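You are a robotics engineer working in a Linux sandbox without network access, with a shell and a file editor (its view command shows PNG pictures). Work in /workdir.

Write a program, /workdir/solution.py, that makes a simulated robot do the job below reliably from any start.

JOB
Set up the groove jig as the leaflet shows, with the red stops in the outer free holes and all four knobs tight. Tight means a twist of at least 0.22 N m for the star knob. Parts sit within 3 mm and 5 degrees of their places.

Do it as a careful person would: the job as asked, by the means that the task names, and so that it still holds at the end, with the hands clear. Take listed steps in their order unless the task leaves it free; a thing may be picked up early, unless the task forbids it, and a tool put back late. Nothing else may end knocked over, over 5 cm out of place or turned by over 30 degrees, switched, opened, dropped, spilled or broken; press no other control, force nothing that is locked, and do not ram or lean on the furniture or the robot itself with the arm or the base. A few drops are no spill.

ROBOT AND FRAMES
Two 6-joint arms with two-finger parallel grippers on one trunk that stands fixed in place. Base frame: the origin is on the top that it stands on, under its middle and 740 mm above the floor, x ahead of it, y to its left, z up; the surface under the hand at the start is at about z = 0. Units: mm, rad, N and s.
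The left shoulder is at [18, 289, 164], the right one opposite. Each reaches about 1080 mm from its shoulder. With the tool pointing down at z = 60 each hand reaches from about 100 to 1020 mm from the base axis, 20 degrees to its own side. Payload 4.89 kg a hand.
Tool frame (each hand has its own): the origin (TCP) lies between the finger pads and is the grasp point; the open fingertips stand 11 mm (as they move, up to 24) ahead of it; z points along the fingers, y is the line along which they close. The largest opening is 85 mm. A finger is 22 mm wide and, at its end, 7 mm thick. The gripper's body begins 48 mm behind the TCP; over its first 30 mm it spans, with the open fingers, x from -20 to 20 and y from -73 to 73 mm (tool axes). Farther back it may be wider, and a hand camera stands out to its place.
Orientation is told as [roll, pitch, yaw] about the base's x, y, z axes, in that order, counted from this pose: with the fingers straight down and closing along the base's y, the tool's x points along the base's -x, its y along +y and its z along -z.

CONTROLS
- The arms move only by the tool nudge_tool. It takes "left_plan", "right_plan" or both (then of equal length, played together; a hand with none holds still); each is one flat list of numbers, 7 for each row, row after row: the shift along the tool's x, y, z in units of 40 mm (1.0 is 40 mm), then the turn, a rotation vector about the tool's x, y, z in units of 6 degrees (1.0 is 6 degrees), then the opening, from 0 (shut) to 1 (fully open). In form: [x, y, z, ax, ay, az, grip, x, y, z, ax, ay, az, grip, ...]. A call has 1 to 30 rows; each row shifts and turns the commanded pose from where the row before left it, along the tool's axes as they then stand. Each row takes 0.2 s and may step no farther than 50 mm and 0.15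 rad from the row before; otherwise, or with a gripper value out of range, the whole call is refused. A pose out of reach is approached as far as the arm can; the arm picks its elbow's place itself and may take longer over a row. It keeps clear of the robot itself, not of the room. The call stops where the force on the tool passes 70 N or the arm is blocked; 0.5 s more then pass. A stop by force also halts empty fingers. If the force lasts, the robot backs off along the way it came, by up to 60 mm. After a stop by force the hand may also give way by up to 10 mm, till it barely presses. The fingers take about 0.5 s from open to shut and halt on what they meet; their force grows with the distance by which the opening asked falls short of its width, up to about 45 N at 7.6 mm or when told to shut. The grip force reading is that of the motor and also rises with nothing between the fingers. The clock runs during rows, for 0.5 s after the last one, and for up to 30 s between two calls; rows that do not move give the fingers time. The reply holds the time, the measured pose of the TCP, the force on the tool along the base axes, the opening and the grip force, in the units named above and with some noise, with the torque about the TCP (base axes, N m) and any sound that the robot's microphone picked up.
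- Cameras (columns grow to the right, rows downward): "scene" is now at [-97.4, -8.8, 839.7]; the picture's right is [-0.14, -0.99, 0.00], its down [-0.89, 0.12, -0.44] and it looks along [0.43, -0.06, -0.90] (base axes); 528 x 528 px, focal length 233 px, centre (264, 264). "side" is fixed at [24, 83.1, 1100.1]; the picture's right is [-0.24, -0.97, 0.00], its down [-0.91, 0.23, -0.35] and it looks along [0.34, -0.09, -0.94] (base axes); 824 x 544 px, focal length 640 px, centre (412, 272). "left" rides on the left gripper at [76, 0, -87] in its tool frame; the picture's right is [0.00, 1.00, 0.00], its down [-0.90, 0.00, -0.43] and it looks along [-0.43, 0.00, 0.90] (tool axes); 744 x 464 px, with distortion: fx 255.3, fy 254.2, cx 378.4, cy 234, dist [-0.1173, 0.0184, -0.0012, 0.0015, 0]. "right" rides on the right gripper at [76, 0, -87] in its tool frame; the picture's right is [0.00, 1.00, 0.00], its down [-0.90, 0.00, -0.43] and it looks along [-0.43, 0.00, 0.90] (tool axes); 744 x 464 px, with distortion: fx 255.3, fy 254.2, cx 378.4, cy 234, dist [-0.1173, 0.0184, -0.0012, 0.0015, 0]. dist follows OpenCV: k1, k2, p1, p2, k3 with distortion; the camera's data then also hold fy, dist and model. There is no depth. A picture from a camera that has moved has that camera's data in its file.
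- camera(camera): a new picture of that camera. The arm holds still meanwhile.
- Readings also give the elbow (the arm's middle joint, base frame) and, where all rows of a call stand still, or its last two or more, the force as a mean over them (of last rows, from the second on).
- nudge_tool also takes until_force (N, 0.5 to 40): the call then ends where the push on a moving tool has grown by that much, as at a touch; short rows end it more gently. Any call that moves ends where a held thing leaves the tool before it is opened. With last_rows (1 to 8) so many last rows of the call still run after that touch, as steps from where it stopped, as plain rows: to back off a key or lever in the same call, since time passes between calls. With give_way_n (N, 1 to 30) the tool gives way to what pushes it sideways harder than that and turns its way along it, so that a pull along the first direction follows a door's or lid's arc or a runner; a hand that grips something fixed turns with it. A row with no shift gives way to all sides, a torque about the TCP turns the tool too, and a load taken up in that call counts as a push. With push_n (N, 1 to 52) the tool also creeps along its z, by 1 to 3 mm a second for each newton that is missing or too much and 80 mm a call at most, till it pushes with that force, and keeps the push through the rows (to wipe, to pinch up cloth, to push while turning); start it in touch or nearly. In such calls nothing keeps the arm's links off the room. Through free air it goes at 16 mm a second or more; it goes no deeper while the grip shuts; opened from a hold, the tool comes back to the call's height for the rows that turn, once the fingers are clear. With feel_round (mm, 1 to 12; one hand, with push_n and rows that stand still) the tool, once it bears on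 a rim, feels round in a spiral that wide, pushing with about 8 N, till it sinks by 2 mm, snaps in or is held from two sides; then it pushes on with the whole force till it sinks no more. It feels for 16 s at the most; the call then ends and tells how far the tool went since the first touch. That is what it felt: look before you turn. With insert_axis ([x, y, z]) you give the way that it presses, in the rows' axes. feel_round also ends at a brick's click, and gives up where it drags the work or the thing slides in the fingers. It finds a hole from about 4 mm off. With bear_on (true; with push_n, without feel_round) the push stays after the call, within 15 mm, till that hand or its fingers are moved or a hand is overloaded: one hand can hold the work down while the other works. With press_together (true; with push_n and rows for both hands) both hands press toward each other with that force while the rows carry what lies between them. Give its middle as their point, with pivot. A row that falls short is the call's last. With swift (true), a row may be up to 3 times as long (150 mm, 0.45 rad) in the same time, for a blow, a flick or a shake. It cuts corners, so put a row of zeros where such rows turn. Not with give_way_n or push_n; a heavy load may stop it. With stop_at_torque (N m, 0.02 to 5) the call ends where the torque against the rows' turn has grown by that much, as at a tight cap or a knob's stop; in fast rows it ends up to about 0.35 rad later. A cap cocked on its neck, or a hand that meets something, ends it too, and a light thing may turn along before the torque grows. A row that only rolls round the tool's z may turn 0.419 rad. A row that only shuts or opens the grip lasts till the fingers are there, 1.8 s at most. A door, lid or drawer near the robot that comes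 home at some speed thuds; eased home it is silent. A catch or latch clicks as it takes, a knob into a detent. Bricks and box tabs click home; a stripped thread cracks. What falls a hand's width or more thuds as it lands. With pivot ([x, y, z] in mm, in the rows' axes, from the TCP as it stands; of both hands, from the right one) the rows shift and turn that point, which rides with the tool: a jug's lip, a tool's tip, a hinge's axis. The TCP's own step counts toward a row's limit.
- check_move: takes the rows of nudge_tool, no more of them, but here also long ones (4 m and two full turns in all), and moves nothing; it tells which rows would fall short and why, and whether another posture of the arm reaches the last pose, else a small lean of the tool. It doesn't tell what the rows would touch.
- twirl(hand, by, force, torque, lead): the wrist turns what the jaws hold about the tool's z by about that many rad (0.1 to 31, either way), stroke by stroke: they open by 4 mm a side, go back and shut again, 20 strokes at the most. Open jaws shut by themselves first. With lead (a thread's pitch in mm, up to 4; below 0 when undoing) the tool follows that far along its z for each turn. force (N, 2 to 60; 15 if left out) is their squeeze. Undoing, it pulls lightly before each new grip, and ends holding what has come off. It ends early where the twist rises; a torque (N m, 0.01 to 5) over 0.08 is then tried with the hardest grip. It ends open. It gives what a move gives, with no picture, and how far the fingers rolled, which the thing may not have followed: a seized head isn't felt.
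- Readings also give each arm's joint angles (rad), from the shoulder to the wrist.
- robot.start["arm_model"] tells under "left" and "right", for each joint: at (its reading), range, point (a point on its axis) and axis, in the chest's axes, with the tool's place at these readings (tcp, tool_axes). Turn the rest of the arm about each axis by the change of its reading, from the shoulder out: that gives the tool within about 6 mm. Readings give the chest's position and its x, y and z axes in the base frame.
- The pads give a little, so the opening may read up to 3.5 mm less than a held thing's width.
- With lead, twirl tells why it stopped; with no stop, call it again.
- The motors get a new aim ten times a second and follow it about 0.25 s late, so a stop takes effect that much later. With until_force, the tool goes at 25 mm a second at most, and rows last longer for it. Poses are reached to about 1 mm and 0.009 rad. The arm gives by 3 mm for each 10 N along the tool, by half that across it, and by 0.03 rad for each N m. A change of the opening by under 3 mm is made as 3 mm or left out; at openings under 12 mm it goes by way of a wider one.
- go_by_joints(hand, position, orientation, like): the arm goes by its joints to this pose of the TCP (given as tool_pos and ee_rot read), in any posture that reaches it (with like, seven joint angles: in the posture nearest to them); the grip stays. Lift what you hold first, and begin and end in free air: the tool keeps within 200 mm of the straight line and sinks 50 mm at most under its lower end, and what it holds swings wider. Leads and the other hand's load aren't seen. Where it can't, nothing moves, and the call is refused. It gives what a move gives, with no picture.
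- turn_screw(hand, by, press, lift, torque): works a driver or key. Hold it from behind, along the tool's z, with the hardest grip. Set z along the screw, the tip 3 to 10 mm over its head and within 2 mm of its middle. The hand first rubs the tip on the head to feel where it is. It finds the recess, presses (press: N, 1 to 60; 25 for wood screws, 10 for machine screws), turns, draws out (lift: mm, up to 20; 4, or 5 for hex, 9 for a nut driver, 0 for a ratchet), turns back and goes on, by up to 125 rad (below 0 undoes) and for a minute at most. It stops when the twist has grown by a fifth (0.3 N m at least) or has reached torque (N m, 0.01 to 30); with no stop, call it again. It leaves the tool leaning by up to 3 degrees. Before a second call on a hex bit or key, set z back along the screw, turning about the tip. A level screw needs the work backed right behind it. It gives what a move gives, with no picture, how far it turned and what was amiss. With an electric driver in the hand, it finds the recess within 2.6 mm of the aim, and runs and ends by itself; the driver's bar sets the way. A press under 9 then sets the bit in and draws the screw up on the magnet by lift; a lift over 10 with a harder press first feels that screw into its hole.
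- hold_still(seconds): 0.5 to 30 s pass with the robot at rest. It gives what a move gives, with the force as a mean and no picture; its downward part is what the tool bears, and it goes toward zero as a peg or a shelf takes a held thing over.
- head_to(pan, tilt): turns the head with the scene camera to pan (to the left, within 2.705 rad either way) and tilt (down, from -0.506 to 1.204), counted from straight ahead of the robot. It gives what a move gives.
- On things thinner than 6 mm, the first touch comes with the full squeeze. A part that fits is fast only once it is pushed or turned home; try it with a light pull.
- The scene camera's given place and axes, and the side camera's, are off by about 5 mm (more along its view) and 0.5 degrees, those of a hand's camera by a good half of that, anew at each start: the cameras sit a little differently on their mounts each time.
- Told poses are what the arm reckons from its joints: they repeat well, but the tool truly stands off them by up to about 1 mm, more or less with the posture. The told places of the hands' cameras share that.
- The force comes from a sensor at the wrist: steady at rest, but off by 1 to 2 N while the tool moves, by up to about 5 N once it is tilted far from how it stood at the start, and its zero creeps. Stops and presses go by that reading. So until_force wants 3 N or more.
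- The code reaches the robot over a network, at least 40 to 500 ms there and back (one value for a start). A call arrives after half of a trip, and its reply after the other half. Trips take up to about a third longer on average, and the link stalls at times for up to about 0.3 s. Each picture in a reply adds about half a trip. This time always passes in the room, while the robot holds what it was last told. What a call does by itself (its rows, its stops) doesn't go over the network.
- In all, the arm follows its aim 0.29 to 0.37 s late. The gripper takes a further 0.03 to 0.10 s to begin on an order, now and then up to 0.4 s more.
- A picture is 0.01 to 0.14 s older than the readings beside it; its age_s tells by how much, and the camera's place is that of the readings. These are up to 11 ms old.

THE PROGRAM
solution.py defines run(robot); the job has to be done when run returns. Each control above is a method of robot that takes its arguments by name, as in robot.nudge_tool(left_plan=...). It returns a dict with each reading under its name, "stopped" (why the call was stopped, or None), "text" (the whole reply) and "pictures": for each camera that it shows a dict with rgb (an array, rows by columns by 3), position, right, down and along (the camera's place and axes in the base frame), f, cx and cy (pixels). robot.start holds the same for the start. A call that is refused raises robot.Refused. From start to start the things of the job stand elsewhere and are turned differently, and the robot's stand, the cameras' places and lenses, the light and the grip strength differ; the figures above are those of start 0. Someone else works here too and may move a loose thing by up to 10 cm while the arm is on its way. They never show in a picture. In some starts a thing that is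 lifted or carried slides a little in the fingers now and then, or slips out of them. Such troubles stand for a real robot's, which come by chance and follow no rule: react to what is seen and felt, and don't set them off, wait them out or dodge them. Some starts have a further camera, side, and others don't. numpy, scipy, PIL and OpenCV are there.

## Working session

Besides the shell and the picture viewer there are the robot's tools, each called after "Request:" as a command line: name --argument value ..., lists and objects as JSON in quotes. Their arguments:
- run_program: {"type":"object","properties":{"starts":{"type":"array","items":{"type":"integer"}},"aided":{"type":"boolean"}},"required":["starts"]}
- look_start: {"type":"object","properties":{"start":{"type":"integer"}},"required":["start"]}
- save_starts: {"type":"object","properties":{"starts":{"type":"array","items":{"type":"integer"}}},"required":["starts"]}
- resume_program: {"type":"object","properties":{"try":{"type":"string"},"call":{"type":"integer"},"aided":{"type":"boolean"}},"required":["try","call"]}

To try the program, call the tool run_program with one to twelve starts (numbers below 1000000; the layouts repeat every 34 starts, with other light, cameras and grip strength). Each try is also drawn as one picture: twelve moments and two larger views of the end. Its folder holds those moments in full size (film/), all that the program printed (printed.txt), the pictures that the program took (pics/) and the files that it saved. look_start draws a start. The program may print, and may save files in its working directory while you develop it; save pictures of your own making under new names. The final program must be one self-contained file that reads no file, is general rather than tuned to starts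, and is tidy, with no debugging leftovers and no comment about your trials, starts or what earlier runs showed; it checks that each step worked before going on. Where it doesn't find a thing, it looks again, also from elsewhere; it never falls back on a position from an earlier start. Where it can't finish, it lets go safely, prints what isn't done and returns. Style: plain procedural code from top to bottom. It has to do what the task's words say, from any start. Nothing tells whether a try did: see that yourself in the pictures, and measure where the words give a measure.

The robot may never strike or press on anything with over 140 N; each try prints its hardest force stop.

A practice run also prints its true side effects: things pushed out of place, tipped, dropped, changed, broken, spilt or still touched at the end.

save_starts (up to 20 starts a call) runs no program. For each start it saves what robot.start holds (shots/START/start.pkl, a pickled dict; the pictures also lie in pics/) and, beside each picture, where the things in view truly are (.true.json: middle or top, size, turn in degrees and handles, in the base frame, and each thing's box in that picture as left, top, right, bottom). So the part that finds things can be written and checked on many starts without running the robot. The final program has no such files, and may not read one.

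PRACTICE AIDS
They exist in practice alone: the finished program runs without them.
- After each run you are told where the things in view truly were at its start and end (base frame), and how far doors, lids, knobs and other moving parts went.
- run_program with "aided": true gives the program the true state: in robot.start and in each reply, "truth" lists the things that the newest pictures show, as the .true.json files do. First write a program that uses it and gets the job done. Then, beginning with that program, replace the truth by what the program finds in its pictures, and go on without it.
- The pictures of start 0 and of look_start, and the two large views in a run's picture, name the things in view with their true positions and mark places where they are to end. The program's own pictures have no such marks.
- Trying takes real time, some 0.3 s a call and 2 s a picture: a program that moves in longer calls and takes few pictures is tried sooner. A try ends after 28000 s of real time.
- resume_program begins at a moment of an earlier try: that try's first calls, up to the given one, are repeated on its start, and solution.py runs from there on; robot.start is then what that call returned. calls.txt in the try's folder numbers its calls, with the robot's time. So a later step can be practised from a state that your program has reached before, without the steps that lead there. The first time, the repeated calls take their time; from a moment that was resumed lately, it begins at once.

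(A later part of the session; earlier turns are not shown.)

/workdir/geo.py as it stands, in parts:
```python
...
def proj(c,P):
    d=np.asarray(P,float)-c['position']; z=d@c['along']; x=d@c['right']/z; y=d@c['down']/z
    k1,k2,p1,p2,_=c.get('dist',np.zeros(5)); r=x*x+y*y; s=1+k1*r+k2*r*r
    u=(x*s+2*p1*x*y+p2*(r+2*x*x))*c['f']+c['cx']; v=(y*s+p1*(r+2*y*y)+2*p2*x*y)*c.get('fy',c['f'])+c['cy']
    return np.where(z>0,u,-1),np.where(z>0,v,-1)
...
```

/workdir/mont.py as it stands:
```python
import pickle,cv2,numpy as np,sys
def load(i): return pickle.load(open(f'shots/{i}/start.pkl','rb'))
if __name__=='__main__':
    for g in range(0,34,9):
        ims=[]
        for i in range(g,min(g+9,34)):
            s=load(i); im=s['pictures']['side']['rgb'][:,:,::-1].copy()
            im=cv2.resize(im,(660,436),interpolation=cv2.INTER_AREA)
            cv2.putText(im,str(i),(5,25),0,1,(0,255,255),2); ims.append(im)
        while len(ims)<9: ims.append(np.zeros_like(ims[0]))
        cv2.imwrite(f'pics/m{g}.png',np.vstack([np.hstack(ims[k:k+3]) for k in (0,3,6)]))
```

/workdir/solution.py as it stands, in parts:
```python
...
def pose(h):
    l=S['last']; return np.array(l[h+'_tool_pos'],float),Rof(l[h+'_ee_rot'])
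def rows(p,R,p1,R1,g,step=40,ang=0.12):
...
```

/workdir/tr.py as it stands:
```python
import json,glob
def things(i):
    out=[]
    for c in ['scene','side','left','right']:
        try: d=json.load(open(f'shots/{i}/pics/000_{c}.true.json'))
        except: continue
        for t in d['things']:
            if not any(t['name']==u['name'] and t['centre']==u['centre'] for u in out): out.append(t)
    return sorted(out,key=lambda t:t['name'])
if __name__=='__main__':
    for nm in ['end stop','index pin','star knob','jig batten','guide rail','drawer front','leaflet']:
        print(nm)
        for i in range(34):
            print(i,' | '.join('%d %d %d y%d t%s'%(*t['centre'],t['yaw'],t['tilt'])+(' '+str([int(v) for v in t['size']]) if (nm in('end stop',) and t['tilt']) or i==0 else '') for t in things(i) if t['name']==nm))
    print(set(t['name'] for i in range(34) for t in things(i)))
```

Request:
run_program --starts '[0]'

```text
start 0: the program ran to its end; ended at 70 s after 480 calls; force stops 0; side effects: none; picture: runs/007_start0/film.png
truly, at the start (base frame, mm): drawer front middle [438.0, 369.0, 9.0], turned -169.0 degrees; jig batten middle [202.0, -264.0, 10.0], turned -81.0 degrees; guide rail middle [269.0, 199.0, 5.0], turned -7.0 degrees; end stop middle [496.0, -286.0, 26.0], turned -90.0 degrees; index pin middle [463.0, 35.0, 29.0], turned -97.0 degrees; jig batten middle [281.0, -331.0, 10.0], turned -90.0 degrees; guide rail middle [410.0, 274.0, 5.0], turned -1.0 degrees; end stop middle [496.0, -336.0, 26.0], turned -90.0 degrees; index pin middle [424.0, -562.0, 29.0], turned -120.0 degrees; star knob middle [448.0, -461.0, 12.0], turned 70.0 degrees; star knob middle [333.0, -455.0, 12.0], turned 162.0 degrees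; star knob middle [276.0, -408.0, 12.0], turned -87.0 degrees; leaflet middle [583.0, -26.0, 133.0], turned -90.0 degrees
truly, at the end (base frame, mm): drawer front middle [438.0, 369.0, 9.0], turned -169.0 degrees; jig batten middle [202.0, -264.0, 10.0], turned -81.0 degrees; guide rail middle [269.0, 199.0, 5.0], turned -7.0 degrees; end stop middle [496.0, -286.0, 26.0], turned -90.0 degrees; index pin middle [463.0, 35.0, 29.0], turned -97.0 degrees; jig batten middle [281.0, -331.0, 10.0], turned -90.0 degrees; guide rail middle [410.0, 274.0, 5.0], turned -1.0 degrees; end stop middle [496.0, -336.0, 26.0], turned -90.0 degrees; index pin middle [424.0, -562.0, 29.0], turned -120.0 degrees; star knob middle [448.0, -461.0, 12.0], turned 70.0 degrees; star knob middle [333.0, -455.0, 12.0], turned 162.0 degrees; star knob middle [276.0, -408.0, 12.0], turned -87.0 degrees; leaflet middle [583.0, -26.0, 133.0], turned -90.0 degrees
right [ 480 -300  250] -> [479.7, -300.2, 249.8] [-0.003, 0.002, 0.002] None 1.6 [-1.0, 0.7, 0.3] []
```

```bash
cd /workdir; cat > chkfit.py <<'E'
import pickle,re,numpy as np,collections
D=pickle.load(open('runs/007_start0/chk.pkl','rb'))
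print(collections.Counter(re.sub(r'[-\d.]+','#',d[4].split(';')[0])[:110] for d in D))
def segd(a,b,c,d):
    t=np.linspace(0,1,25)[:,None]
    return np.linalg.norm((a+t*(b-a))[:,None]-(c+t*(d-c))[None],axis=2).min()
def parts(p,R,g):
    B=np.array([60,-420,164.]); z=R[:,2]; w=p-242*z
    d=w[:2]-B[:2]; Dd=np.hypot(*d); th=np.arctan2(d[1],d[0])-np.arcsin(min(1,134/Dd))
    f=np.array([np.cos(th),np.sin(th),0]); n=np.array([-f[1],f[0],0]); up=np.array([0,0,1.])
    a=np.cross(z,n); a/=np.linalg.norm(a)
    w2=w-100*a; w1=w2-127*n
    r,hh=(w1-B)@f,w1[2]-B[2]; L=np.hypot(r,hh)
    al=np.arctan2(hh,r)+np.arccos(np.clip((425**2+L*L-392**2)/(2*425*L),-1,1))
    e=B+425*(np.cos(al)*f+np.sin(al)*up)
    A=dict(base=(B-up*164,B-up*100),col=(B-up*100,B),sh=(B,B+n*138),ua=(B+n*138,e+n*138),fa=(e+7*n,w1))
    c=p+R@[76,0,-87]
    H=dict(w1=(w1,w1),w2=(w2,w2),w3=(w,p-142*z),body=(p-142*z,p-70*z),kn=(p+R@[0,45,-65],p+R@[0,-45,-65]),tip=(p+R@[0,g*42,10],p+R@[0,-g*42,10]),cam=(c,c))
    o={k+'-'+j:segd(*A[k],*H[j]) for k in A for j in H if not(k=='fa' and j in('w1','w2'))}
    o['L']=L
    return o
rows=[]
for a,b,R,g,t in D:
    m=re.search(r'\(row (\d): (.*?); short by ([\d.]+) mm',t)
    if m and m.group(1)=='2':
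        u=(a-b)/np.linalg.norm(a-b); s=float(m.group(3)); rows.append((parts(b+u*s,R,g),m.group(2),s))
keys=list(rows[0][0]); M=np.array([[r[0][k] for k in keys] for r in rows]); print(len(M))
mn=np.sort(M,0)
for k,c in zip(keys,mn.T): print(k,c[[0,1,3,10,30,60]].round(0))
ex=(M-mn[0]); j=ex.argmin(1); print(collections.Counter(keys[i] for i in j)); print(np.percentile(ex.min(1),[50,75,90,95,99,100]))
pickle.dump((keys,M,rows),open('chkM.pkl','wb'))
E
python3 chkfit.py
```

```text
Counter({"right hand would fall short: row # (row #: the arm would meet the robot's body": 461, "right hand would fall short: row #, # (row #: the arm would meet the robot's body": 8, 'every row is in reach': 6, "right hand would fall short: row # (row #: the arm can't take that pose from this posture": 3, 'right hand would fall short: row # (row #: joint # at its end (# is at the shoulder)': 1})
465
base-w1 [221. 221. 227. 232. 234. 238.]
base-w2 [258. 258. 264. 268. 269. 273.]
base-w3 [207. 208. 210. 218. 229. 238.]
base-body [146. 154. 156. 162. 180. 191.]
base-kn [138. 141. 142. 145. 151. 164.]
base-tip [ 86.  87.  96. 102. 112. 128.]
base-cam [121. 123. 132. 138. 162. 176.]
col-w1 [151. 152. 152. 152. 153. 154.]
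col-w2 [202. 203. 203. 203. 204. 204.]
col-w3 [177. 187. 188. 194. 203. 210.]
col-body [139. 141. 147. 155. 168. 175.]
col-kn [120. 122. 125. 130. 137. 143.]
col-tip [ 82.  87.  91.  97. 103. 112.]
col-cam [ 99. 100. 102. 110. 131. 149.]
sh-w1 [151. 152. 152. 152. 153. 154.]
sh-w2 [151. 152. 152. 152. 153. 154.]
sh-w3 [150. 151. 156. 160. 166. 174.]
sh-body [129. 130. 131. 135. 141. 147.]
sh-kn [100. 101. 102. 106. 112. 117.]
sh-tip [76. 76. 80. 83. 88. 93.]
sh-cam [ 80.  81.  84.  89. 101. 109.]
ua-w1 [191. 192. 192. 192. 193. 193.]
ua-w2 [139. 140. 141. 141. 141. 142.]
ua-w3 [150. 151. 156. 161. 168. 175.]
ua-body [129. 133. 133. 137. 144. 152.]
ua-kn [110. 111. 112. 115. 118. 122.]
ua-tip [ 74.  77.  82.  88.  94. 102.]
ua-cam [ 95.  98. 101. 102. 106. 115.]
fa-w3 [140. 143. 144. 147. 151. 155.]
fa-body [141. 146. 146. 150. 157. 164.]
fa-kn [142. 145. 158. 165. 177. 184.]
fa-tip [213. 213. 218. 227. 238. 246.]
fa-cam [100. 112. 118. 128. 145. 162.]
L [151. 152. 152. 152. 153. 154.]
Counter({'ua-w1': 113, 'fa-w3': 106, 'ua-kn': 72, 'sh-tip': 55, 'ua-cam': 27, 'base-kn': 19, 'sh-body': 16, 'sh-kn': 15, 'ua-body': 8, 'col-kn': 6, 'ua-tip': 5, 'sh-cam': 4, 'base-w3': 3, 'fa-tip': 3, 'col-tip': 3, 'col-cam': 2, 'sh-w3': 2, 'base-tip': 1, 'ua-w3': 1, 'base-body': 1, 'fa-kn': 1, 'base-w1': 1, 'col-w3': 1})
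[ 9.19858406 15.63500534 21.19274761 21.79939662 21.79939662 21.79939662]
```

```bash
cd /workdir; python3 - <<'E'
import pickle,numpy as np,collections
keys,M,rows=pickle.load(open('chkM.pkl','rb'))
A=dict(base=85,col=62,sh=62,ua=66,fa=50);H=dict(w1=0,w2=0,w3=95,body=78,kn=52,tip=25,cam=42)
def thr(A,H,L=155): return np.array([L if k=='L' else A[k.split('-')[0]]+H[k.split('-')[1]] for k in keys])
ex=M-thr(A,H); e=ex.min(1); print(np.percentile(e,[0,5,25,50,75,90,95,99,100]).round(1))
j=ex.argmin(1)
for k in set(j): print(keys[k],(j==k).sum(),np.percentile(e[j==k],[0,25,50,75,100]).round(0))
E
```

```text
[-23.9 -11.6  -2.7  -0.    5.9  12.1  15.7  16.6  16.6]
L 108 [-3. -2. -1. -0.  6.]
base-body 3 [-7. -4. -1. -1. -1.]
base-kn 3 [ 5.  5.  6.  8. 10.]
base-tip 22 [-24.  -9.  -5.   2.  10.]
sh-body 7 [-10.   0.   1.   4.   5.]
sh-kn 36 [-14.  -7.  -3.   3.  13.]
sh-tip 43 [-11.  -3.   1.   4.  16.]
sh-cam 27 [-24. -16. -12.  -4.   5.]
ua-w3 3 [-10.  -6.  -3.  -2.  -2.]
ua-body 23 [-15.  -8.  -4.   3.  14.]
ua-kn 57 [-2.  3.  9. 11. 16.]
ua-tip 47 [-17.  -2.   2.  11.  16.]
ua-cam 29 [-13.  -6.  -5.   0.  14.]
fa-w3 57 [-5.  6. 12. 16. 17.]
```

```bash
cd /workdir; cat > src/a_head.py <<'E'
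"""Set up the groove jig: battens, drawer front, index pins, guide rails, star knobs, end stops.

Lengths are in mm and angles in rad. A pose is a 4 x 4 matrix in the robot's base frame.
A part's frame has its origin in the middle of its underside, x along it and z up.
"""
from itertools import product
from types import SimpleNamespace

import cv2
import numpy as np
from scipy.ndimage import map_coordinates
from scipy.optimize import least_squares
from scipy.spatial.transform import Rotation

# The parts: length, width and height, and where their holes lie along them.
SIZE = {"plate": (360, 200, 18), "batten": (180, 36, 19), "front": (262, 52, 18),
        "rail": (340, 38, 10), "stop": (156, 18, 16), "pin": (18, 18, 58),
        "knob": (35, 32, 24), "holder": (180, 144, 22)}
HOLES = {"batten": (-61, 61), "front": (-117, 117), "rail": (-150, -92, -55, 55, 92, 150),
         "stop": ()}
HOLE_RADIUS = 4.4
PEG_LENGTH, PEG_PITCH = 9, 61
PIN_SHAFT = 28

# The jig and its bench, in the frame of the base plate (x away from the robot, y to its left).
STUDS = ((61, 150), (-61, 150), (61, -150), (-61, -150))
STUD_TOP = 58
PIN_HOLES = ((0, 117), (0, -117))
PLATE_SCREWS = ((90, 100), (-90, 100), (90, -100), (-90, -100))
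BACK_WALL, SIDE_WALL, BENCH_LEFT, BENCH_FRONT = 354, -620, 620, -446
HOLDER_AT = (150, -306)
LEAFLET_PROFILE = ((-96, 0), (55, 265), (96, 0))
LEAFLET_WIDTH = 420

# The robot.
HANDS = ("left", "right")
SIDE = {"left": -1, "right": 1}
UPPER_ARM, FOREARM, WRIST_OFFSET, WRIST_LINK, WRIST_TO_TCP = 425, 392, 134, 100, 242
MAX_ROLL, MAX_OPENING = 2.9, 85
CAMERA_AT = np.array([76.0, 0.0, -87.0])
UP = np.array([0.0, 0.0, 1.0])

state = SimpleNamespace()
E
cat > src/b_geom.py <<'E'


# ---------------------------------------------------------------- geometry

def shift(x=0.0, y=0.0, z=0.0):
    pose = np.eye(4)
    pose[:3, 3] = x, y, z
    return pose


def turn(x=0.0, y=0.0, z=0.0):
    pose = np.eye(4)
    pose[:3, :3] = Rotation.from_rotvec([x, y, z]).as_matrix()
    return pose


def flat_pose(x, y, z, yaw):
    return shift(x, y, z) @ turn(z=yaw)


def tool_pose(position, yaw, lean=0.0):
    """Fingers down, turned by yaw, then leaned about the line along which they close."""
    return flat_pose(*position, yaw) @ turn(y=np.pi + lean)


def apply(pose, points):
    return np.asarray(points, float) @ np.swapaxes(pose[..., :3, :3], -1, -2) + (
        pose[..., None, :3, 3] if pose.ndim > 2 else pose[:3, 3])


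def inverse(pose):
    return np.linalg.inv(pose)


def unit(vector):
    return vector / np.linalg.norm(vector, axis=-1, keepdims=True)


def dot(a, b):
    return (a * b).sum(-1)


def yaw_of(pose):
    return np.arctan2(pose[1, 0], pose[0, 0])


def distance(a, b):
    return np.linalg.norm(a[:3, 3] - b[:3, 3])


def angle_between(a, b):
    return Rotation.from_matrix(a[:3, :3].T @ b[:3, :3]).magnitude()


def chain(start, end, count):
    """Evenly spaced points from start to end, along the last axis but one."""
    share = np.linspace(0, 1, count)[:, None]
    return start[..., None, :] * (1 - share) + end[..., None, :] * share


def box(pose, low, high):
    low, high = np.array(low, float), np.array(high, float)
    return pose @ shift(*(low + high) / 2), (high - low) / 2


def part_box(kind, pose):
    length, width, height = SIZE[kind]
    return box(pose, (-length / 2, -width / 2, 0), (length / 2, width / 2, height))


def middle(kind, pose):
    return apply(pose, [0, 0, SIZE[kind][2] / 2])


def box_gap(boxes, centres, radii):
    """Least gap between the boxes and the spheres, for each set of spheres."""
    gap = np.full(centres.shape[:-2], np.inf)
    for pose, half in boxes:
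        beyond = np.abs((centres - pose[:3, 3]) @ pose[:3, :3]) - half
        outside = np.linalg.norm(np.maximum(beyond, 0), axis=-1)
        gap = np.minimum(gap, (outside + np.minimum(beyond.max(-1), 0) - radii).min(-1))
    return gap


def point_gaps(a, b):
    squares = dot(a, a)[..., :, None] + dot(b, b)[..., None, :] - 2 * a @ np.swapaxes(b, -1, -2)
    return np.sqrt(np.maximum(squares, 0))


# ---------------------------------------------------------------- the robot's shape

def wrist_axes(hand, position, along):
    """The arm's forward and sideways directions and the axis of its middle wrist joint."""
    reach = (position - WRIST_TO_TCP * along - state.shoulder[hand])[..., :2]
    radius = np.maximum(np.linalg.norm(reach, axis=-1), WRIST_OFFSET)
    heading = np.arctan2(reach[..., 1], reach[..., 0]) - SIDE[hand] * np.arcsin(WRIST_OFFSET / radius)
    forward = np.stack([np.cos(heading), np.sin(heading), 0 * heading], -1)
    left = np.cross(UP, forward)
    return forward, SIDE[hand] * left, unit(np.cross(along, left))


def wrist_roll(hand, poses):
    along = poses[..., :3, 2]
    axis = wrist_axes(hand, poses[..., :3, 3], along)[2]
    ahead = -poses[..., :3, 0]
    return np.arctan2(dot(ahead, np.cross(axis, along)), dot(ahead, axis))


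def pose_with_roll(hand, position, along, roll):
    axis = wrist_axes(hand, position, along)[2]
    x = -(np.cos(roll)[..., None] * axis + np.sin(roll)[..., None] * np.cross(axis, along))
    poses = np.tile(np.eye(4), position.shape[:-1] + (1, 1))
    poses[..., :3, :] = np.stack([x, np.cross(along, x), along, position], -1)
    return poses


def arm_spheres(hand, poses):
    """Spheres that fill the arm at these tool poses, and how far it is from its own limits."""
    position, along = poses[:, :3, 3], poses[:, :3, 2]
    forward, inward, axis = wrist_axes(hand, position, along)
    shoulder = np.broadcast_to(state.shoulder[hand], position.shape)
    wrist3 = position - WRIST_TO_TCP * along
    wrist2 = wrist3 - WRIST_LINK * axis
    wrist1 = wrist2 - (WRIST_OFFSET - 7) * inward
    out, rise = dot(wrist1 - shoulder, forward), (wrist1 - shoulder)[:, 2]
    span = np.hypot(out, rise)
    lift = np.arctan2(rise, out) + np.arccos(np.clip(
        (UPPER_ARM ** 2 + span ** 2 - FOREARM ** 2) / (2 * UPPER_ARM * span), -1, 1))
    elbow = shoulder + UPPER_ARM * (np.cos(lift)[:, None] * forward + np.sin(lift)[:, None] * UP)
    # Each link: its spheres, their radius, and the room that the controller keeps round it.
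    links = [(chain(shoulder * [1, 1, 0], shoulder - 100 * UP, 2), 75, 90),
             (chain(shoulder - 70 * UP, shoulder + 15 * UP, 3), 62, 66),
             (chain(shoulder, shoulder + 150 * inward, 4), 62, 68),
             (chain(shoulder + 138 * inward, elbow + 138 * inward, 12), 52, 75),
             (chain(elbow + 150 * inward, elbow + 15 * inward, 4), 62, 62),
             (chain(elbow + 7 * inward, wrist1, 11), 42, 64),
             (chain(wrist1 - 20 * inward, wrist2, 5), 43, None),
             (chain(wrist2 - 20 * axis, wrist3, 4), 43, None),
             (chain(wrist3 - 20 * along, position - 130 * along, 5), 42, None)]
    tool = np.array([[0, 0, -242, 95], [0, 0, -190, 95], [0, 0, -142, 92], [0, 0, -105, 78],
                     [0, 0, -70, 78], [0, 45, -65, 52], [0, -45, -65, 52], [0, 30, 10, 27],
                     [0, -30, 10, 27], [*CAMERA_AT, 42]])
    tool_centres = apply(poses, tool[:, :3])
    slack = [span - 162, UPPER_ARM + FOREARM - 25 - span, 200 * (MAX_ROLL - np.abs(wrist_roll(hand, poses))),
             200 * (0.9 - np.abs(dot(along, inward))), 200 * (forward[:, 0] + 0.8)]
    slack += [(point_gaps(centres, tool_centres) - tool[:, 3]).min((1, 2)) - room
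              for centres, _, room in links if room]
    return (np.concatenate([link[0] for link in links], 1),
            np.concatenate([np.full(link[0].shape[1], float(link[1])) for link in links]),
            np.min(slack, 0))


def fingertip(opening):
    """How far the fingertips stand ahead of the TCP."""
    return 11 + 57 * (np.cos(np.arcsin(opening / 114 - 0.105)) - 0.766)


def gripper_spheres(opening):
    """Rows of x, y, z and radius in the tool frame: fingers, links, body and camera."""
    tip, half = fingertip(opening), opening / 2
    spheres = [(0, 0, -100, 38), (0, 0, -130, 38), (0, 0, -68, 20), (55, 0, -122, 14)]
    for side in (-1, 1):
        spheres += [(x, side * (half + 3.7), tip - back, 3.7)
                    for x in (-7.5, 0, 7.5) for back in (3.7, 11, 18, 26, 33)]
        knuckle, root = np.array([half + 25, tip - 51]), np.array([half + 8, tip - 40])
        joints = np.vstack([chain(root, knuckle, 3), chain(root, np.array([13, -77]), 4)[1:],
                            chain(knuckle, np.array([56 + opening / 14, -63 - opening / 3.5]), 4)[1:]])
        spheres += [(x, side * y, z, 8) for y, z in joints for x in (-10, 0, 10)]
        spheres.append((0, side * 24, -68, 20))
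    return np.array(spheres + [(81, 0, -99, 29)], float)


def part_spheres(kind):
    """Rows of x, y, z and radius that fill a part, in its own frame."""
    length, width, height = SIZE[kind]
    if kind == "pin":
        return np.array([(0, 0, z, 4) for z in (4, 12, 20)] + [(0, 0, z, 9) for z in (37, 49)], float)
    radius = min(width, height) / 2
    spheres = [(x, y, radius, radius)
               for x in np.linspace(radius - length / 2, length / 2 - radius, int(length / 16) + 1)
               for y in {radius - width / 2, width / 2 - radius}]
    if kind == "stop":
        spheres += [(x, 0, 4 - PEG_LENGTH, 4) for x in (-PEG_PITCH, PEG_PITCH)]
    return np.array(spheres, float)


def load_spheres(kind, in_hand):
    spheres = part_spheres(kind)
    return np.c_[apply(in_hand, spheres[:, :3]), spheres[:, 3]]


def body_spheres(hand):
    """The whole arm and its gripper as they stand now."""
    pose = measured_pose(hand)
    centres, radii, _ = arm_spheres(hand, pose[None])
    gripper = gripper_spheres(measured_opening(hand))
    return np.vstack([centres[0], apply(pose, gripper[:, :3])]), np.r_[radii, gripper[:, 3]]


# ---------------------------------------------------------------- the room's shape

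def leaflet_boxes():
    if state.leaflet is None:
        return [box(np.eye(4), (440, -400, 0), (800, 350, 270))]
    boxes = []
    for (x0, z0), (x1, z1) in zip(LEAFLET_PROFILE, LEAFLET_PROFILE[1:]):
        panel = state.leaflet @ shift(x0, 0, z0) @ turn(y=-np.arctan2(z1 - z0, x1 - x0))
        boxes.append(box(panel, (0, -LEAFLET_WIDTH / 2, -6), (np.hypot(x1 - x0, z1 - z0), LEAFLET_WIDTH / 2, 1)))
    return boxes


def room_boxes():
    """What no link may touch: the head's pole, the leaflet and the walls."""
    boxes = [box(np.eye(4), (-150, -55, 0), (70, 55, 110)),
             box(np.eye(4), (-220, -50, 0), (-10, 50, 950))] + leaflet_boxes()
    if state.plate is not None:
        boxes += [box(state.plate, (BACK_WALL, -2000, 0), (2000, 2000, 2000)),
                  box(state.plate, (-2000, -2000, 0), (2000, SIDE_WALL, 2000))]
    return boxes


def holder_pose():
    return state.plate @ shift(*HOLDER_AT)


def bench_boxes(skip=None):
    """The bench and what stands on it, but for one thing."""
    boxes = [box(np.eye(4), (-2000, -2000, -500), (2000, 2000, 0))]
    if state.plate is not None:
        boxes += [part_box("plate", state.plate @ turn(z=np.pi / 2)), part_box("holder", holder_pose())]
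        boxes += [box(state.plate, (x - 4, y - 4, 0), (x + 4, y + 4, STUD_TOP)) for x, y in STUDS]
    return boxes + [part_box(thing.kind, thing.pose) for thing in state.loose + state.fitted
                    if thing is not skip]


def other(hand):
    return HANDS[hand == "left"]


def arm_room(hand, poses, alone=False):
    """Gap that the arm's links keep to the room, to the other arm and to the arm's own limits."""
    centres, radii, slack = arm_spheres(hand, poses)
    moving = radii < 75
    floor = (centres[:, -25:, 2] - radii[-25:]).min(1) - 70
    gap = np.minimum(np.minimum(box_gap(room_boxes(), centres[:, moving], radii[moving]), floor), slack + 10)
    if alone:
        return gap
    rest, rest_radii = body_spheres(other(hand))
    centres = np.concatenate([centres, apply(poses, [CAMERA_AT, (0, 40, -30), (0, -40, -30)])], 1)
    between = point_gaps(centres, rest) - np.r_[radii, 40, 40, 40][:, None] - rest_radii
    return np.minimum(gap, between.min((1, 2)) - 35)


def tool_room(poses, spheres, boxes):
    """Gap that spheres riding on the tool keep to the boxes."""
    centres = apply(poses, spheres[:, :3])
    low, high = centres.min((0, 1)), centres.max((0, 1))
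    near = [b for b in boxes if box_gap([b], (low + high)[None] / 2, np.linalg.norm(high - low) / 2) < 70]
    return np.minimum(box_gap(near, centres, spheres[:, 3]), 30)
E
cat > src/c_move.py <<'E'


# ---------------------------------------------------------------- moving

def measured_pose(hand):
    pose = shift(*state.reply[hand + "_tool_pos"])
    pose[:3, :3] = Rotation.from_euler("xyz", state.reply[hand + "_ee_rot"]).as_matrix()
    return pose @ turn(y=np.pi)


def measured_opening(hand):
    return float(np.clip(state.reply[hand + "_opening"], 0, MAX_OPENING))


def straight(start, end, step=40.0, angle=0.12):
    """Poses on the straight way from start (left out) to end."""
    spin = Rotation.from_matrix(start[:3, :3].T @ end[:3, :3]).as_rotvec()
    count = int(np.ceil(max(distance(start, end) / step, np.linalg.norm(spin) / angle, 1)))
    share = np.arange(1, count + 1)[:, None] / count
    poses = np.tile(np.eye(4), (count, 1, 1))
    poses[:, :3, :3] = start[:3, :3] @ Rotation.from_rotvec(share * spin).as_matrix()
    poses[:, :3, 3] = start[:3, 3] + share * (end[:3, 3] - start[:3, 3])
    return poses


def rows_for(hand, poses):
    rows, before = [], state.aim[hand]
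    for pose in poses:
        step = inverse(before) @ pose
        spin = Rotation.from_matrix(step[:3, :3]).as_rotvec()
        rows += [*step[:3, 3] / 40, *spin / np.radians(6), state.grip[hand] / MAX_OPENING]
        before = pose
    return [float(value) for value in rows]


def follow(hand, poses, **options):
    """Run the tool through the poses. Returns why it was stopped, or None."""
    for first in range(0, len(poses), 30):
        batch = poses[first:first + 30]
        state.reply = state.robot.nudge_tool(**{hand + "_plan": rows_for(hand, batch)}, **options)
        reached = measured_pose(hand)
        if state.reply["stopped"] or distance(reached, batch[-1]) > 15:
            state.aim[hand] = reached
            return state.reply["stopped"] or "fell short"
        state.aim[hand] = batch[-1]
    return None


def retrack(hand):
    """In free air the commanded pose is the measured one, but for the arm's small play."""
    reached = measured_pose(hand)
    if distance(reached, state.aim[hand]) > 1.0:
        state.aim[hand] = shift(*(reached[:3, 3] - state.aim[hand][:3, 3])) @ state.aim[hand]
    if angle_between(reached, state.aim[hand]) > 0.009:
        state.aim[hand] = state.aim[hand].copy()
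        state.aim[hand][:3, :3] = reached[:3, :3]


def move_straight(hand, pose, step=25.0, **options):
    return follow(hand, straight(state.aim[hand], pose, step, step / 250), **options)


def set_grip(hand, opening):
    state.grip[hand] = float(np.clip(opening, 0, MAX_OPENING))
    follow(hand, [state.aim[hand]] * 2)
    return measured_opening(hand)


def sweep(hand, start, end):
    """Poses from start (left out) to end, turning the wrist the way that its joint allows."""
    ends = np.array([start, end])
    rolls = wrist_roll(hand, ends)
    count = int(max(distance(start, end) / 36, (abs(rolls[1] - rolls[0]) + np.linalg.norm(
        end[:3, 2] - start[:3, 2])) / 0.12)) + 1
    while True:
        poses = pose_with_roll(hand, chain(start[:3, 3], end[:3, 3], count + 1),
                               unit(chain(start[:3, 2], end[:3, 2], count + 1)),
                               np.linspace(*rolls, count + 1))
        spins = Rotation.from_matrix(np.swapaxes(poses[:-1, :3, :3], 1, 2) @ poses[1:, :3, :3])
        if spins.magnitude().max() < 0.135 or count > 90:
            return poses[1:]
        count += 1 + count // 6


def riding_spheres(hand):
    spheres = gripper_spheres(max(measured_opening(hand), state.grip[hand]))
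    held = state.held[hand]
    return spheres if held is None else np.vstack([spheres, load_spheres(held.kind, held.in_hand)])


def free_way(hand, poses, start, goal, margin=14.0):
    """Whether the poses are clear; near its ends a way may be as tight as they are."""
    ends = np.array([start, goal])
    away = np.linalg.norm(poses[:, None, :3, 3] - ends[:, :3, 3], axis=-1)
    spheres, boxes = riding_spheres(hand), room_boxes() + bench_boxes()
    if state.held[hand] is not None:
        load = load_spheres(state.held[hand].kind, state.held[hand].in_hand)
        centres, radii, _ = arm_spheres(hand, poses)
        if (point_gaps(centres, apply(poses, load[:, :3])) - radii[:, None] - load[:, 3]).min() < 8:
            return False
    for room, wanted in ((lambda p: arm_room(hand, p), 10.0), (lambda p: tool_room(p, spheres, boxes), margin)):
        gaps = room(np.concatenate([ends, poses]))
        if (gaps[2:] < np.minimum(wanted, (gaps[:2] - 2 + 0.1 * away).min(1))).any():
            return False
    return True


def candidate_ways(hand, start, goal):
    """Lists of poses to pass through: first the plain ways, then random detours."""
    def raised(pose, height, backwards=0.0):
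        return shift(z=max(height - pose[2, 3], 0)) @ pose @ shift(z=-backwards)

    yield []
    for height in (130, 170, 230, 300, 370):
        yield [raised(start, height), raised(goal, height)]
    for _ in range(300):
        height = state.random.uniform(120, 380)
        heading = SIDE[hand] * state.random.uniform(-0.6, 1.3)
        place = state.shoulder[hand] * [1, 1, 0] + height * UP + state.random.uniform(290, 480) * np.array(
            [np.cos(heading), np.sin(heading), 0])
        roll = np.clip(wrist_roll(hand, np.array([start, goal])) @ state.random.dirichlet([0.5, 0.5])
                       + state.random.normal(0, 0.4), -MAX_ROLL, MAX_ROLL)
        ends = [raised(pose, state.random.uniform(0, height), state.random.uniform(0, 60)) for pose in (start, goal)]
        yield [ends[0], pose_with_roll(hand, place, -UP, np.array(roll)), ends[1]]


def controller_agrees(hand, poses):
    poses = poses[::-1][::len(poses) // 30 + 1][::-1]
    try:
        return "fall short" not in state.robot.check_move(**{hand + "_plan": rows_for(hand, poses)})["text"]
    except state.robot.Refused:
        return False


def plan_way(hand, goal):
    start, refusals = state.aim[hand], 0
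    for stops in candidate_ways(hand, start, goal):
        corners = [start] + stops + [goal]
        legs = [sweep(hand, a, b) for a, b in zip(corners, corners[1:])
                if b is goal or distance(a, b) > 1 or angle_between(a, b) > 0.01]
        poses = np.concatenate(legs)
        if max(map(len, legs)) < 90 and free_way(hand, poses, start, goal):
            if controller_agrees(hand, poses):
                return poses
            refusals += 1
            if refusals > 5:
                break
    return None


def rest_pose(hand):
    return tool_pose((400, -SIDE[hand] * (330 if hand == "right" else 460), 290), 0.0)


def make_room(hand):
    """Take this arm out of the other one's way."""
    if distance(state.aim[hand], rest_pose(hand)) < 20 or state.held[hand] is not None:
        return False
    poses = plan_way(hand, rest_pose(hand))
    return poses is not None and follow(hand, poses) is None


def travel(hand, goal):
    """Go to the goal through free air. Returns whether the tool got there."""
    retrack(hand)
    if arm_room(hand, straight(state.aim[hand], goal)).min() < arm_room(
            hand, straight(state.aim[hand], goal), alone=True).min().clip(max=10):
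        make_room(other(hand))
    poses = plan_way(hand, goal)
    if poses is None and make_room(other(hand)):
        poses = plan_way(hand, goal)
    if poses is None or follow(hand, poses):
        return False
    retrack(hand)
    return distance(state.aim[hand], goal) < 4 and angle_between(state.aim[hand], goal) < 0.04
E
cat > src/d_cam.py <<'E'


# ---------------------------------------------------------------- pictures

def pixel_rays(picture, pixels):
    matrix = np.array([[picture["f"], 0, picture["cx"]], [0, picture["fy"], picture["cy"]], [0, 0, 1]])
    flat = cv2.undistortPointsIter(np.asarray(pixels, float).reshape(-1, 1, 2), matrix,
                                   np.asarray(picture["dist"], float), None, None, (3, 40, 1e-8))[:, 0]
    return unit(np.c_[flat, np.ones(len(flat))])


def camera_pose(view):
    return view.told @ state.mount[view.hand]


def project(view, points, camera=None):
    """Column, row and distance of each point in the picture."""
    picture = view.picture
    local = apply(inverse(camera_pose(view) if camera is None else camera), points)
    depth = np.maximum(local[..., 2], 1e-3)
    x, y = np.clip(local[..., 0] / depth, -4, 4), np.clip(local[..., 1] / depth, -4, 4)
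    k1, k2, p1, p2 = picture["dist"][:4]
    r2 = x * x + y * y
    scale = 1 + r2 * (k1 + k2 * r2)
    return np.stack([(x * scale + 2 * p1 * x * y + p2 * (r2 + 2 * x * x)) * picture["f"] + picture["cx"],
                     (y * scale + p1 * (r2 + 2 * y * y) + 2 * p2 * x * y) * picture["fy"] + picture["cy"],
                     np.linalg.norm(local, axis=-1)], -1)


def sphere_depth(origin, rays, centres, radii):
    """Distance along each ray to the first sphere that it meets."""
    offsets = centres - origin
    keep = np.linalg.norm(offsets, axis=1) > radii
    along = rays @ offsets[keep].T
    inside = radii[keep] ** 2 - dot(offsets, offsets)[keep] + along ** 2
    return np.where((inside > 0) & (along > 0), along - np.sqrt(np.abs(inside)), np.inf).min(1)


def box_depth(origin, rays, boxes):
    """Distance along each ray to the first box that it meets."""
    depth = np.full(len(rays), np.inf)
    for pose, half in boxes:
        start, way = apply(inverse(pose), origin), rays @ pose[:3, :3] + 1e-9
        faces = np.sort([(-half - start) / way, (half - start) / way], axis=0)
        enter, leave = faces[0].max(1), faces[1].min(1)
        depth = np.where((enter < leave) & (enter > 0), np.minimum(depth, enter), depth)
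    return depth


def make_view(hand, picture):
    """A picture with its camera's pose and a coarse map of where the robot blocks the view."""
    told = shift(*picture["position"])
    told[:3, :3] = Rotation.from_matrix(np.c_[picture["right"], picture["down"], picture["along"]]).as_matrix()
    view = SimpleNamespace(hand=hand, picture=picture, told=told, tool=measured_pose(hand))
    height, width = picture["rgb"].shape[:2]
    grid = np.mgrid[2:height:4, 2:width:4][::-1].transpose(1, 2, 0)
    rays = pixel_rays(picture, grid) @ told[:3, :3].T
    own, own_radii = body_spheres(hand)
    rest, rest_radii = body_spheres(other(hand))
    own_radii = own_radii + np.where(own_radii > 40, 10, 1.5)
    depth = sphere_depth(told[:3, 3], rays, np.vstack([own, rest]), np.r_[own_radii, rest_radii + 12])
    view.depth = depth.reshape(grid.shape[:2])
    view.log = np.log(cv2.GaussianBlur(picture["rgb"].astype(np.float32), (0, 0), 0.6) + 6)
    return view


def take_view(hand):
    state.reply = state.robot.camera(camera=hand)
    return make_view(hand, state.reply["pictures"][hand])


def in_sight(view, spots):
    """Whether projected points lie in the picture with no part of the robot before them."""
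    height, width = view.log.shape[:2]
    u, v = spots[..., 0], spots[..., 1]
    inside = (u > 2) & (u < width - 3) & (v > 2) & (v < height - 3)
    row, column = np.clip(v / 4, 0, view.depth.shape[0] - 1), np.clip(u / 4, 0, view.depth.shape[1] - 1)
    return inside & (view.depth[row.astype(int), column.astype(int)] > spots[..., 2])


def viewing_poses(hand, target, height):
    """Tool poses from which the hand's camera sees the target well, the best first."""
    poses, costs = [], []
    for yaw, lean, slant in product(np.arange(-np.pi, np.pi, np.pi / 6), (0, -0.3, 0.3, 0.6), (0.2, 0.45)):
        pose = tool_pose((0, 0, 0), yaw, lean)
        sight = pose[:3, :3] @ [-np.sin(slant), 0, np.cos(slant)]
        pose[:3, 3] = target - sight * height / -sight[2] - pose[:3, :3] @ CAMERA_AT
        poses.append(pose)
        costs.append(0.5 * abs(lean) + 2 * np.arccos(-sight[2]) ** 2 + 0.2 * slant)
    poses = np.array(poses)
    costs += 0.1 * np.abs(wrist_roll(hand, poses) - wrist_roll(hand, state.aim[hand]))
    clear = (arm_room(hand, poses, alone=True) > 12) & (
        tool_room(poses, riding_spheres(hand), room_boxes() + bench_boxes()) > 15)
    centres, radii, _ = arm_spheres(hand, poses)
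    around = target + 0.2 * height * np.array([(0, 0, 0), (1, 0, 0), (-1, 0, 0), (0, 1, 0), (0, -1, 0)])
    for index in np.flatnonzero(clear):
        eye = apply(poses[index], CAMERA_AT)
        rays, reach = unit(around - eye), np.linalg.norm(around - eye, axis=1)
        depth = np.minimum(sphere_depth(eye, rays, centres[index, 2:], radii[2:]), box_depth(eye, rays, room_boxes()))
        costs[index] += (depth < reach - 10) @ [3, 0.3, 0.3, 0.3, 0.3]
    return [poses[index] for index in np.argsort(costs) if clear[index]]


def look_at(hand, target, height):
    """A picture of the target from about that far above it, or None where the hand can't get there."""
    for pose in viewing_poses(hand, np.asarray(target, float), height)[:4]:
        if travel(hand, pose):
            return take_view(hand)
    return None


def plan_map(view, frame, low, high, cell):
    """The picture laid onto the x-y plane of a frame: log colours, what is in sight, and the points."""
    x, y = np.meshgrid(np.arange(low[0], high[0], cell), np.arange(low[1], high[1], cell), indexing="ij")
    points = apply(frame, np.stack([x, y, 0 * x], -1))
    spots = project(view, points)
    maps = spots.astype(np.float32)
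    return cv2.remap(view.log, maps[..., 0], maps[..., 1], cv2.INTER_LINEAR), in_sight(view, spots), points


def bench_colour(view):
    """The bench is grey and fills most of the picture: it gives the colour cast and the exposure."""
    colours, seen, points = plan_map(view, np.eye(4), (60, -700), (700, 650), 6)
    eye = camera_pose(view)[:3, 3]
    colours = colours[seen & (np.linalg.norm(points - eye, axis=-1) < 2.2 * eye[2] + 100)]
    tint = colours - colours[:, 1:2]
    grey = (np.abs(tint[:, 0]) < 0.25) & (np.abs(tint[:, 2]) < 0.3)
    for reach in (0.15, 0.08):
        grey = np.abs(tint - np.median(tint[grey], axis=0)).max(1) < reach
    return np.median(colours[grey], axis=0)
E
cat > mk.sh <<'E'
#!/bin/bash
cd /workdir; cat src/*.py > lib.py; cat lib.py $@ > solution.py; python3 -m py_compile solution.py
E
chmod +x mk.sh
cat > t_init.py <<'E'

import pickle
def begin0(robot):
    state.robot, state.reply = robot, robot.start
    state.shoulder = {h: np.array([60,-420*SIDE[h],164.]) for h in HANDS}
    state.aim = {h: measured_pose(h) for h in HANDS}
    state.grip = {h: 85. for h in HANDS}; state.held = {h: None for h in HANDS}
    state.mount = {h: np.eye(4) for h in HANDS}
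    state.plate = state.leaflet = None; state.loose, state.fitted = [], []
    state.random = np.random.default_rng(0)
E
python3 - <<'E'
from tr import things
from mont import load
from geo import *
import numpy as np
# plate position per layout from the holder (dev table)
out={}
for i in range(34):
    s=load(i); c=s['pictures']['side']; best=[]
    for px in (346,396):
        for py in (70,20,-30,-80,-130):
            X,Y=np.meshgrid(np.arange(-98,99,6),np.arange(-178,179,6)); u,v=proj(c,np.dstack([X+px,Y+py,0*X+18]))
            im=cv2.remap(c['rgb'],u.astype('f4'),v.astype('f4'),1).astype(float)+5
            best.append((((im[...,0]/im[...,1]>1.2)&(im[...,2]/im[...,1]>.75)).mean(),px,py))
    out[i]=max(best)[1:]
print(out); json.dump(out,open('plates.json','w'))
E
```

```text
{0: (346, -30), 1: (396, -80), 2: (346, 70), 3: (346, 70), 4: (396, -80), 5: (346, 20), 6: (396, 20), 7: (396, 20), 8: (396, 70), 9: (396, 20), 10: (396, 20), 11: (396, 70), 12: (396, 20), 13: (396, -80), 14: (396, 20), 15: (346, 70), 16: (346, -30), 17: (346, -130), 18: (396, 20), 19: (346, 70), 20: (396, 70), 21: (396, 20), 22: (396, -130), 23: (396, 70), 24: (396, 20), 25: (396, 20), 26: (396, -80), 27: (396, 20), 28: (346, -30), 29: (396, -130), 30: (396, 20), 31: (346, 70), 32: (396, -80), 33: (346, 20)}
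```

```bash
cd /workdir; python3 - <<'E'
import json
p=json.load(open('plates.json')); p['8']=[396,-80]; p['22']=[396,20]; p['29']=[396,20]; json.dump(p,open('plates.json','w'))
E
cat > t_collect.py <<'E'

import os,json,time
def run(robot):
    begin0(robot); t0=time.time()
    n=int(os.getcwd().split('start')[-1]); px,py=json.load(open('/workdir/plates.json'))[str(n%34)]
    data=[]
    def keep(tag,v):
        if v is None: print(tag,'NO VIEW'); return
        data.append((tag,v.hand,v.picture,{k:x for k,x in state.reply.items() if k!='pictures'}))
    for h in HANDS: move_straight(h,shift(z=max(0,345-state.aim[h][2,3]))@state.aim[h])
    keep('first',look_at('left',(370,20,0),470))
    state.plate=shift(px,py)
    lf=[t for t in robot.start['truth'] if t['name']=='leaflet'][0]
    state.leaflet=flat_pose(*lf['centre'][:2],0,np.radians(lf['yaw']+90))
    for h in HANDS:
        for x,z,roll,lean in ((-20,120,0,0),(-20,120,1.6,0),(-20,120,-1.6,0),(-30,170,-2.7,0),(-60,170,0,.4),(0,120,0,-.35)):
            p=apply(state.plate,(x,0,z)); f=wrist_axes(h,p,-UP)[0]
            T=tool_pose(p,roll*1+np.arctan2(f[1],f[0]) if roll else 0,lean)
            if travel(h,T): keep('cal',take_view(h))
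            else: print('no cal',h,x,z,roll,lean)
        spots={'left':[(px+90,py+400),(220,py+380)],'right':[(200,-130),(230,-400),(220,py-520),(px+80,py-460),(px+250,py-380)]}[h]
        for s in spots: keep('survey',look_at(h,(*s,0),330))
    pickle.dump(data,open('data.pkl','wb')); print(len(data),time.time()-t0,time.process_time())
E
./mk.sh t_init.py t_collect.py
```

```text
(no output)
```

Request:
run_program --starts '[7,28]' --aided true

```text
start 7: the program crashed; ended at 5 s after 5 calls; force stops 0; side effects: none; picture: runs/008_start7/film.png
truly, at the start (base frame, mm): drawer front middle [272.0, 500.0, 9.0], turned -145.0 degrees; jig batten middle [234.0, -107.0, 10.0], turned -154.0 degrees; guide rail middle [301.0, 259.0, 5.0], turned 10.0 degrees; end stop middle [546.0, -236.0, 26.0], turned -90.0 degrees; jig batten middle [328.0, -354.0, 10.0], turned -19.0 degrees; guide rail middle [386.0, 338.0, 5.0], turned 0.0 degrees; end stop middle [546.0, -286.0, 26.0], turned -90.0 degrees; index pin middle [417.0, -226.0, 29.0], turned 167.0 degrees; star knob middle [188.0, -332.0, 12.0], turned -126.0 degrees; star knob middle [420.0, -410.0, 12.0], turned 164.0 degrees; star knob middle [492.0, -520.0, 12.0], turned -78.0 degrees; star knob middle [649.0, -409.0, 12.0], turned 54.0 degrees; leaflet middle [628.0, 31.0, 133.0], turned -89.0 degrees
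truly, at the end (base frame, mm): drawer front middle [272.0, 500.0, 9.0], turned -145.0 degrees; jig batten middle [234.0, -107.0, 10.0], turned -154.0 degrees; guide rail middle [301.0, 259.0, 5.0], turned 10.0 degrees; end stop middle [546.0, -236.0, 26.0], turned -90.0 degrees; index pin middle [313.0, -506.0, 29.0], turned -21.0 degrees; jig batten middle [328.0, -354.0, 10.0], turned -19.0 degrees; guide rail middle [386.0, 338.0, 5.0], turned 0.0 degrees; end stop middle [546.0, -286.0, 26.0], turned -90.0 degrees; index pin middle [417.0, -226.0, 29.0], turned 167.0 degrees; star knob middle [188.0, -332.0, 12.0], turned -126.0 degrees; star knob middle [420.0, -410.0, 12.0], turned 164.0 degrees; star knob middle [492.0, -520.0, 12.0], turned -78.0 degrees; star knob middle [649.0, -409.0, 12.0], turned 54.0 degrees; leaflet middle [628.0, 31.0, 133.0], turned -89.0 degrees
Traceback (most recent call last):
  File "solution.py", line 628, in run
    keep('first',look_at('left',(370,20,0),470))
                 ~~~~~~~^^^^^^^^^^^^^^^^^^^^^^^
  File "solution.py", line 585, in look_at
    return take_view(hand)
  File "solution.py", line 546, in take_view
    return make_view(hand, state.reply["pictures"][hand])
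  File "solution.py", line 531, in make_view
    view = SimpleNamespace(hand=hand, picture=picture, told=told, tool=measured_pose(hand))
                                                                       ~~~~~~~~~~~~~^^^^^^
  File "solution.py", line 308, in measured_pose
    pose = shift(*state.reply[hand + "_tool_pos"])
                  ~~~~~~~~~~~^^^^^^^^^^^^^^^^^^^^
KeyError: 'left_tool_pos'

start 28: the program crashed; ended at 5 s after 5 calls; force stops 0; side effects: none; picture: runs/008_start28/film.png
truly, at the start (base frame, mm): drawer front middle [416.0, 397.0, 9.0], turned 10.0 degrees; jig batten middle [126.0, -170.0, 10.0], turned 143.0 degrees; guide rail middle [275.0, 176.0, 5.0], turned 5.0 degrees; end stop middle [496.0, -286.0, 26.0], turned -90.0 degrees; index pin middle [439.0, -198.0, 27.0], turned 44.0 degrees; jig batten middle [260.0, -315.0, 10.0], turned -95.0 degrees; guide rail middle [264.0, 291.0, 5.0], turned 2.0 degrees; end stop middle [496.0, -336.0, 26.0], turned -90.0 degrees; star knob middle [302.0, -405.0, 12.0], turned -34.0 degrees; star knob middle [633.0, -416.0, 12.0], turned -120.0 degrees; star knob middle [216.0, -378.0, 12.0], turned -91.0 degrees; star knob middle [243.0, -572.0, 12.0], turned -30.0 degrees; leaflet middle [575.0, 15.0, 133.0], turned -89.0 degrees
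truly, at the end (base frame, mm): drawer front middle [416.0, 397.0, 9.0], turned 10.0 degrees; jig batten middle [126.0, -170.0, 10.0], turned 143.0 degrees; guide rail middle [275.0, 176.0, 5.0], turned 5.0 degrees; end stop middle [496.0, -286.0, 26.0], turned -90.0 degrees; index pin middle [439.0, -198.0, 27.0], turned 44.0 degrees; jig batten middle [260.0, -315.0, 10.0], turned -95.0 degrees; guide rail middle [264.0, 291.0, 5.0], turned 2.0 degrees; end stop middle [496.0, -336.0, 26.0], turned -90.0 degrees; index pin middle [68.0, -317.0, 29.0], turned -143.0 degrees; star knob middle [302.0, -405.0, 12.0], turned -34.0 degrees; star knob middle [633.0, -416.0, 12.0], turned -120.0 degrees; star knob middle [216.0, -378.0, 12.0], turned -91.0 degrees; star knob middle [243.0, -572.0, 12.0], turned -30.0 degrees; leaflet middle [575.0, 15.0, 133.0], turned -89.0 degrees
Traceback (most recent call last):
  File "solution.py", line 628, in run
    keep('first',look_at('left',(370,20,0),470))
                 ~~~~~~~^^^^^^^^^^^^^^^^^^^^^^^
  File "solution.py", line 585, in look_at
    return take_view(hand)
  File "solution.py", line 546, in take_view
    return make_view(hand, state.reply["pictures"][hand])
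  File "solution.py", line 531, in make_view
    view = SimpleNamespace(hand=hand, picture=picture, told=told, tool=measured_pose(hand))
                                                                       ~~~~~~~~~~~~~^^^^^^
  File "solution.py", line 308, in measured_pose
    pose = shift(*state.reply[hand + "_tool_pos"])
                  ~~~~~~~~~~~^^^^^^^^^^^^^^^^^^^^
KeyError: 'left_tool_pos'
```

```bash
cd /workdir; python3 - <<'E'
s=open('src/d_cam.py').read()
s=s.replace('''    state.reply = state.robot.camera(camera=hand)
    return make_view(hand, state.reply["pictures"][hand])''','''    return make_view(hand, state.robot.camera(camera=hand)["pictures"][hand])''')
open('src/d_cam.py','w').write(s)
E
./mk.sh t_init.py t_collect.py
```

```text
(no output)
```

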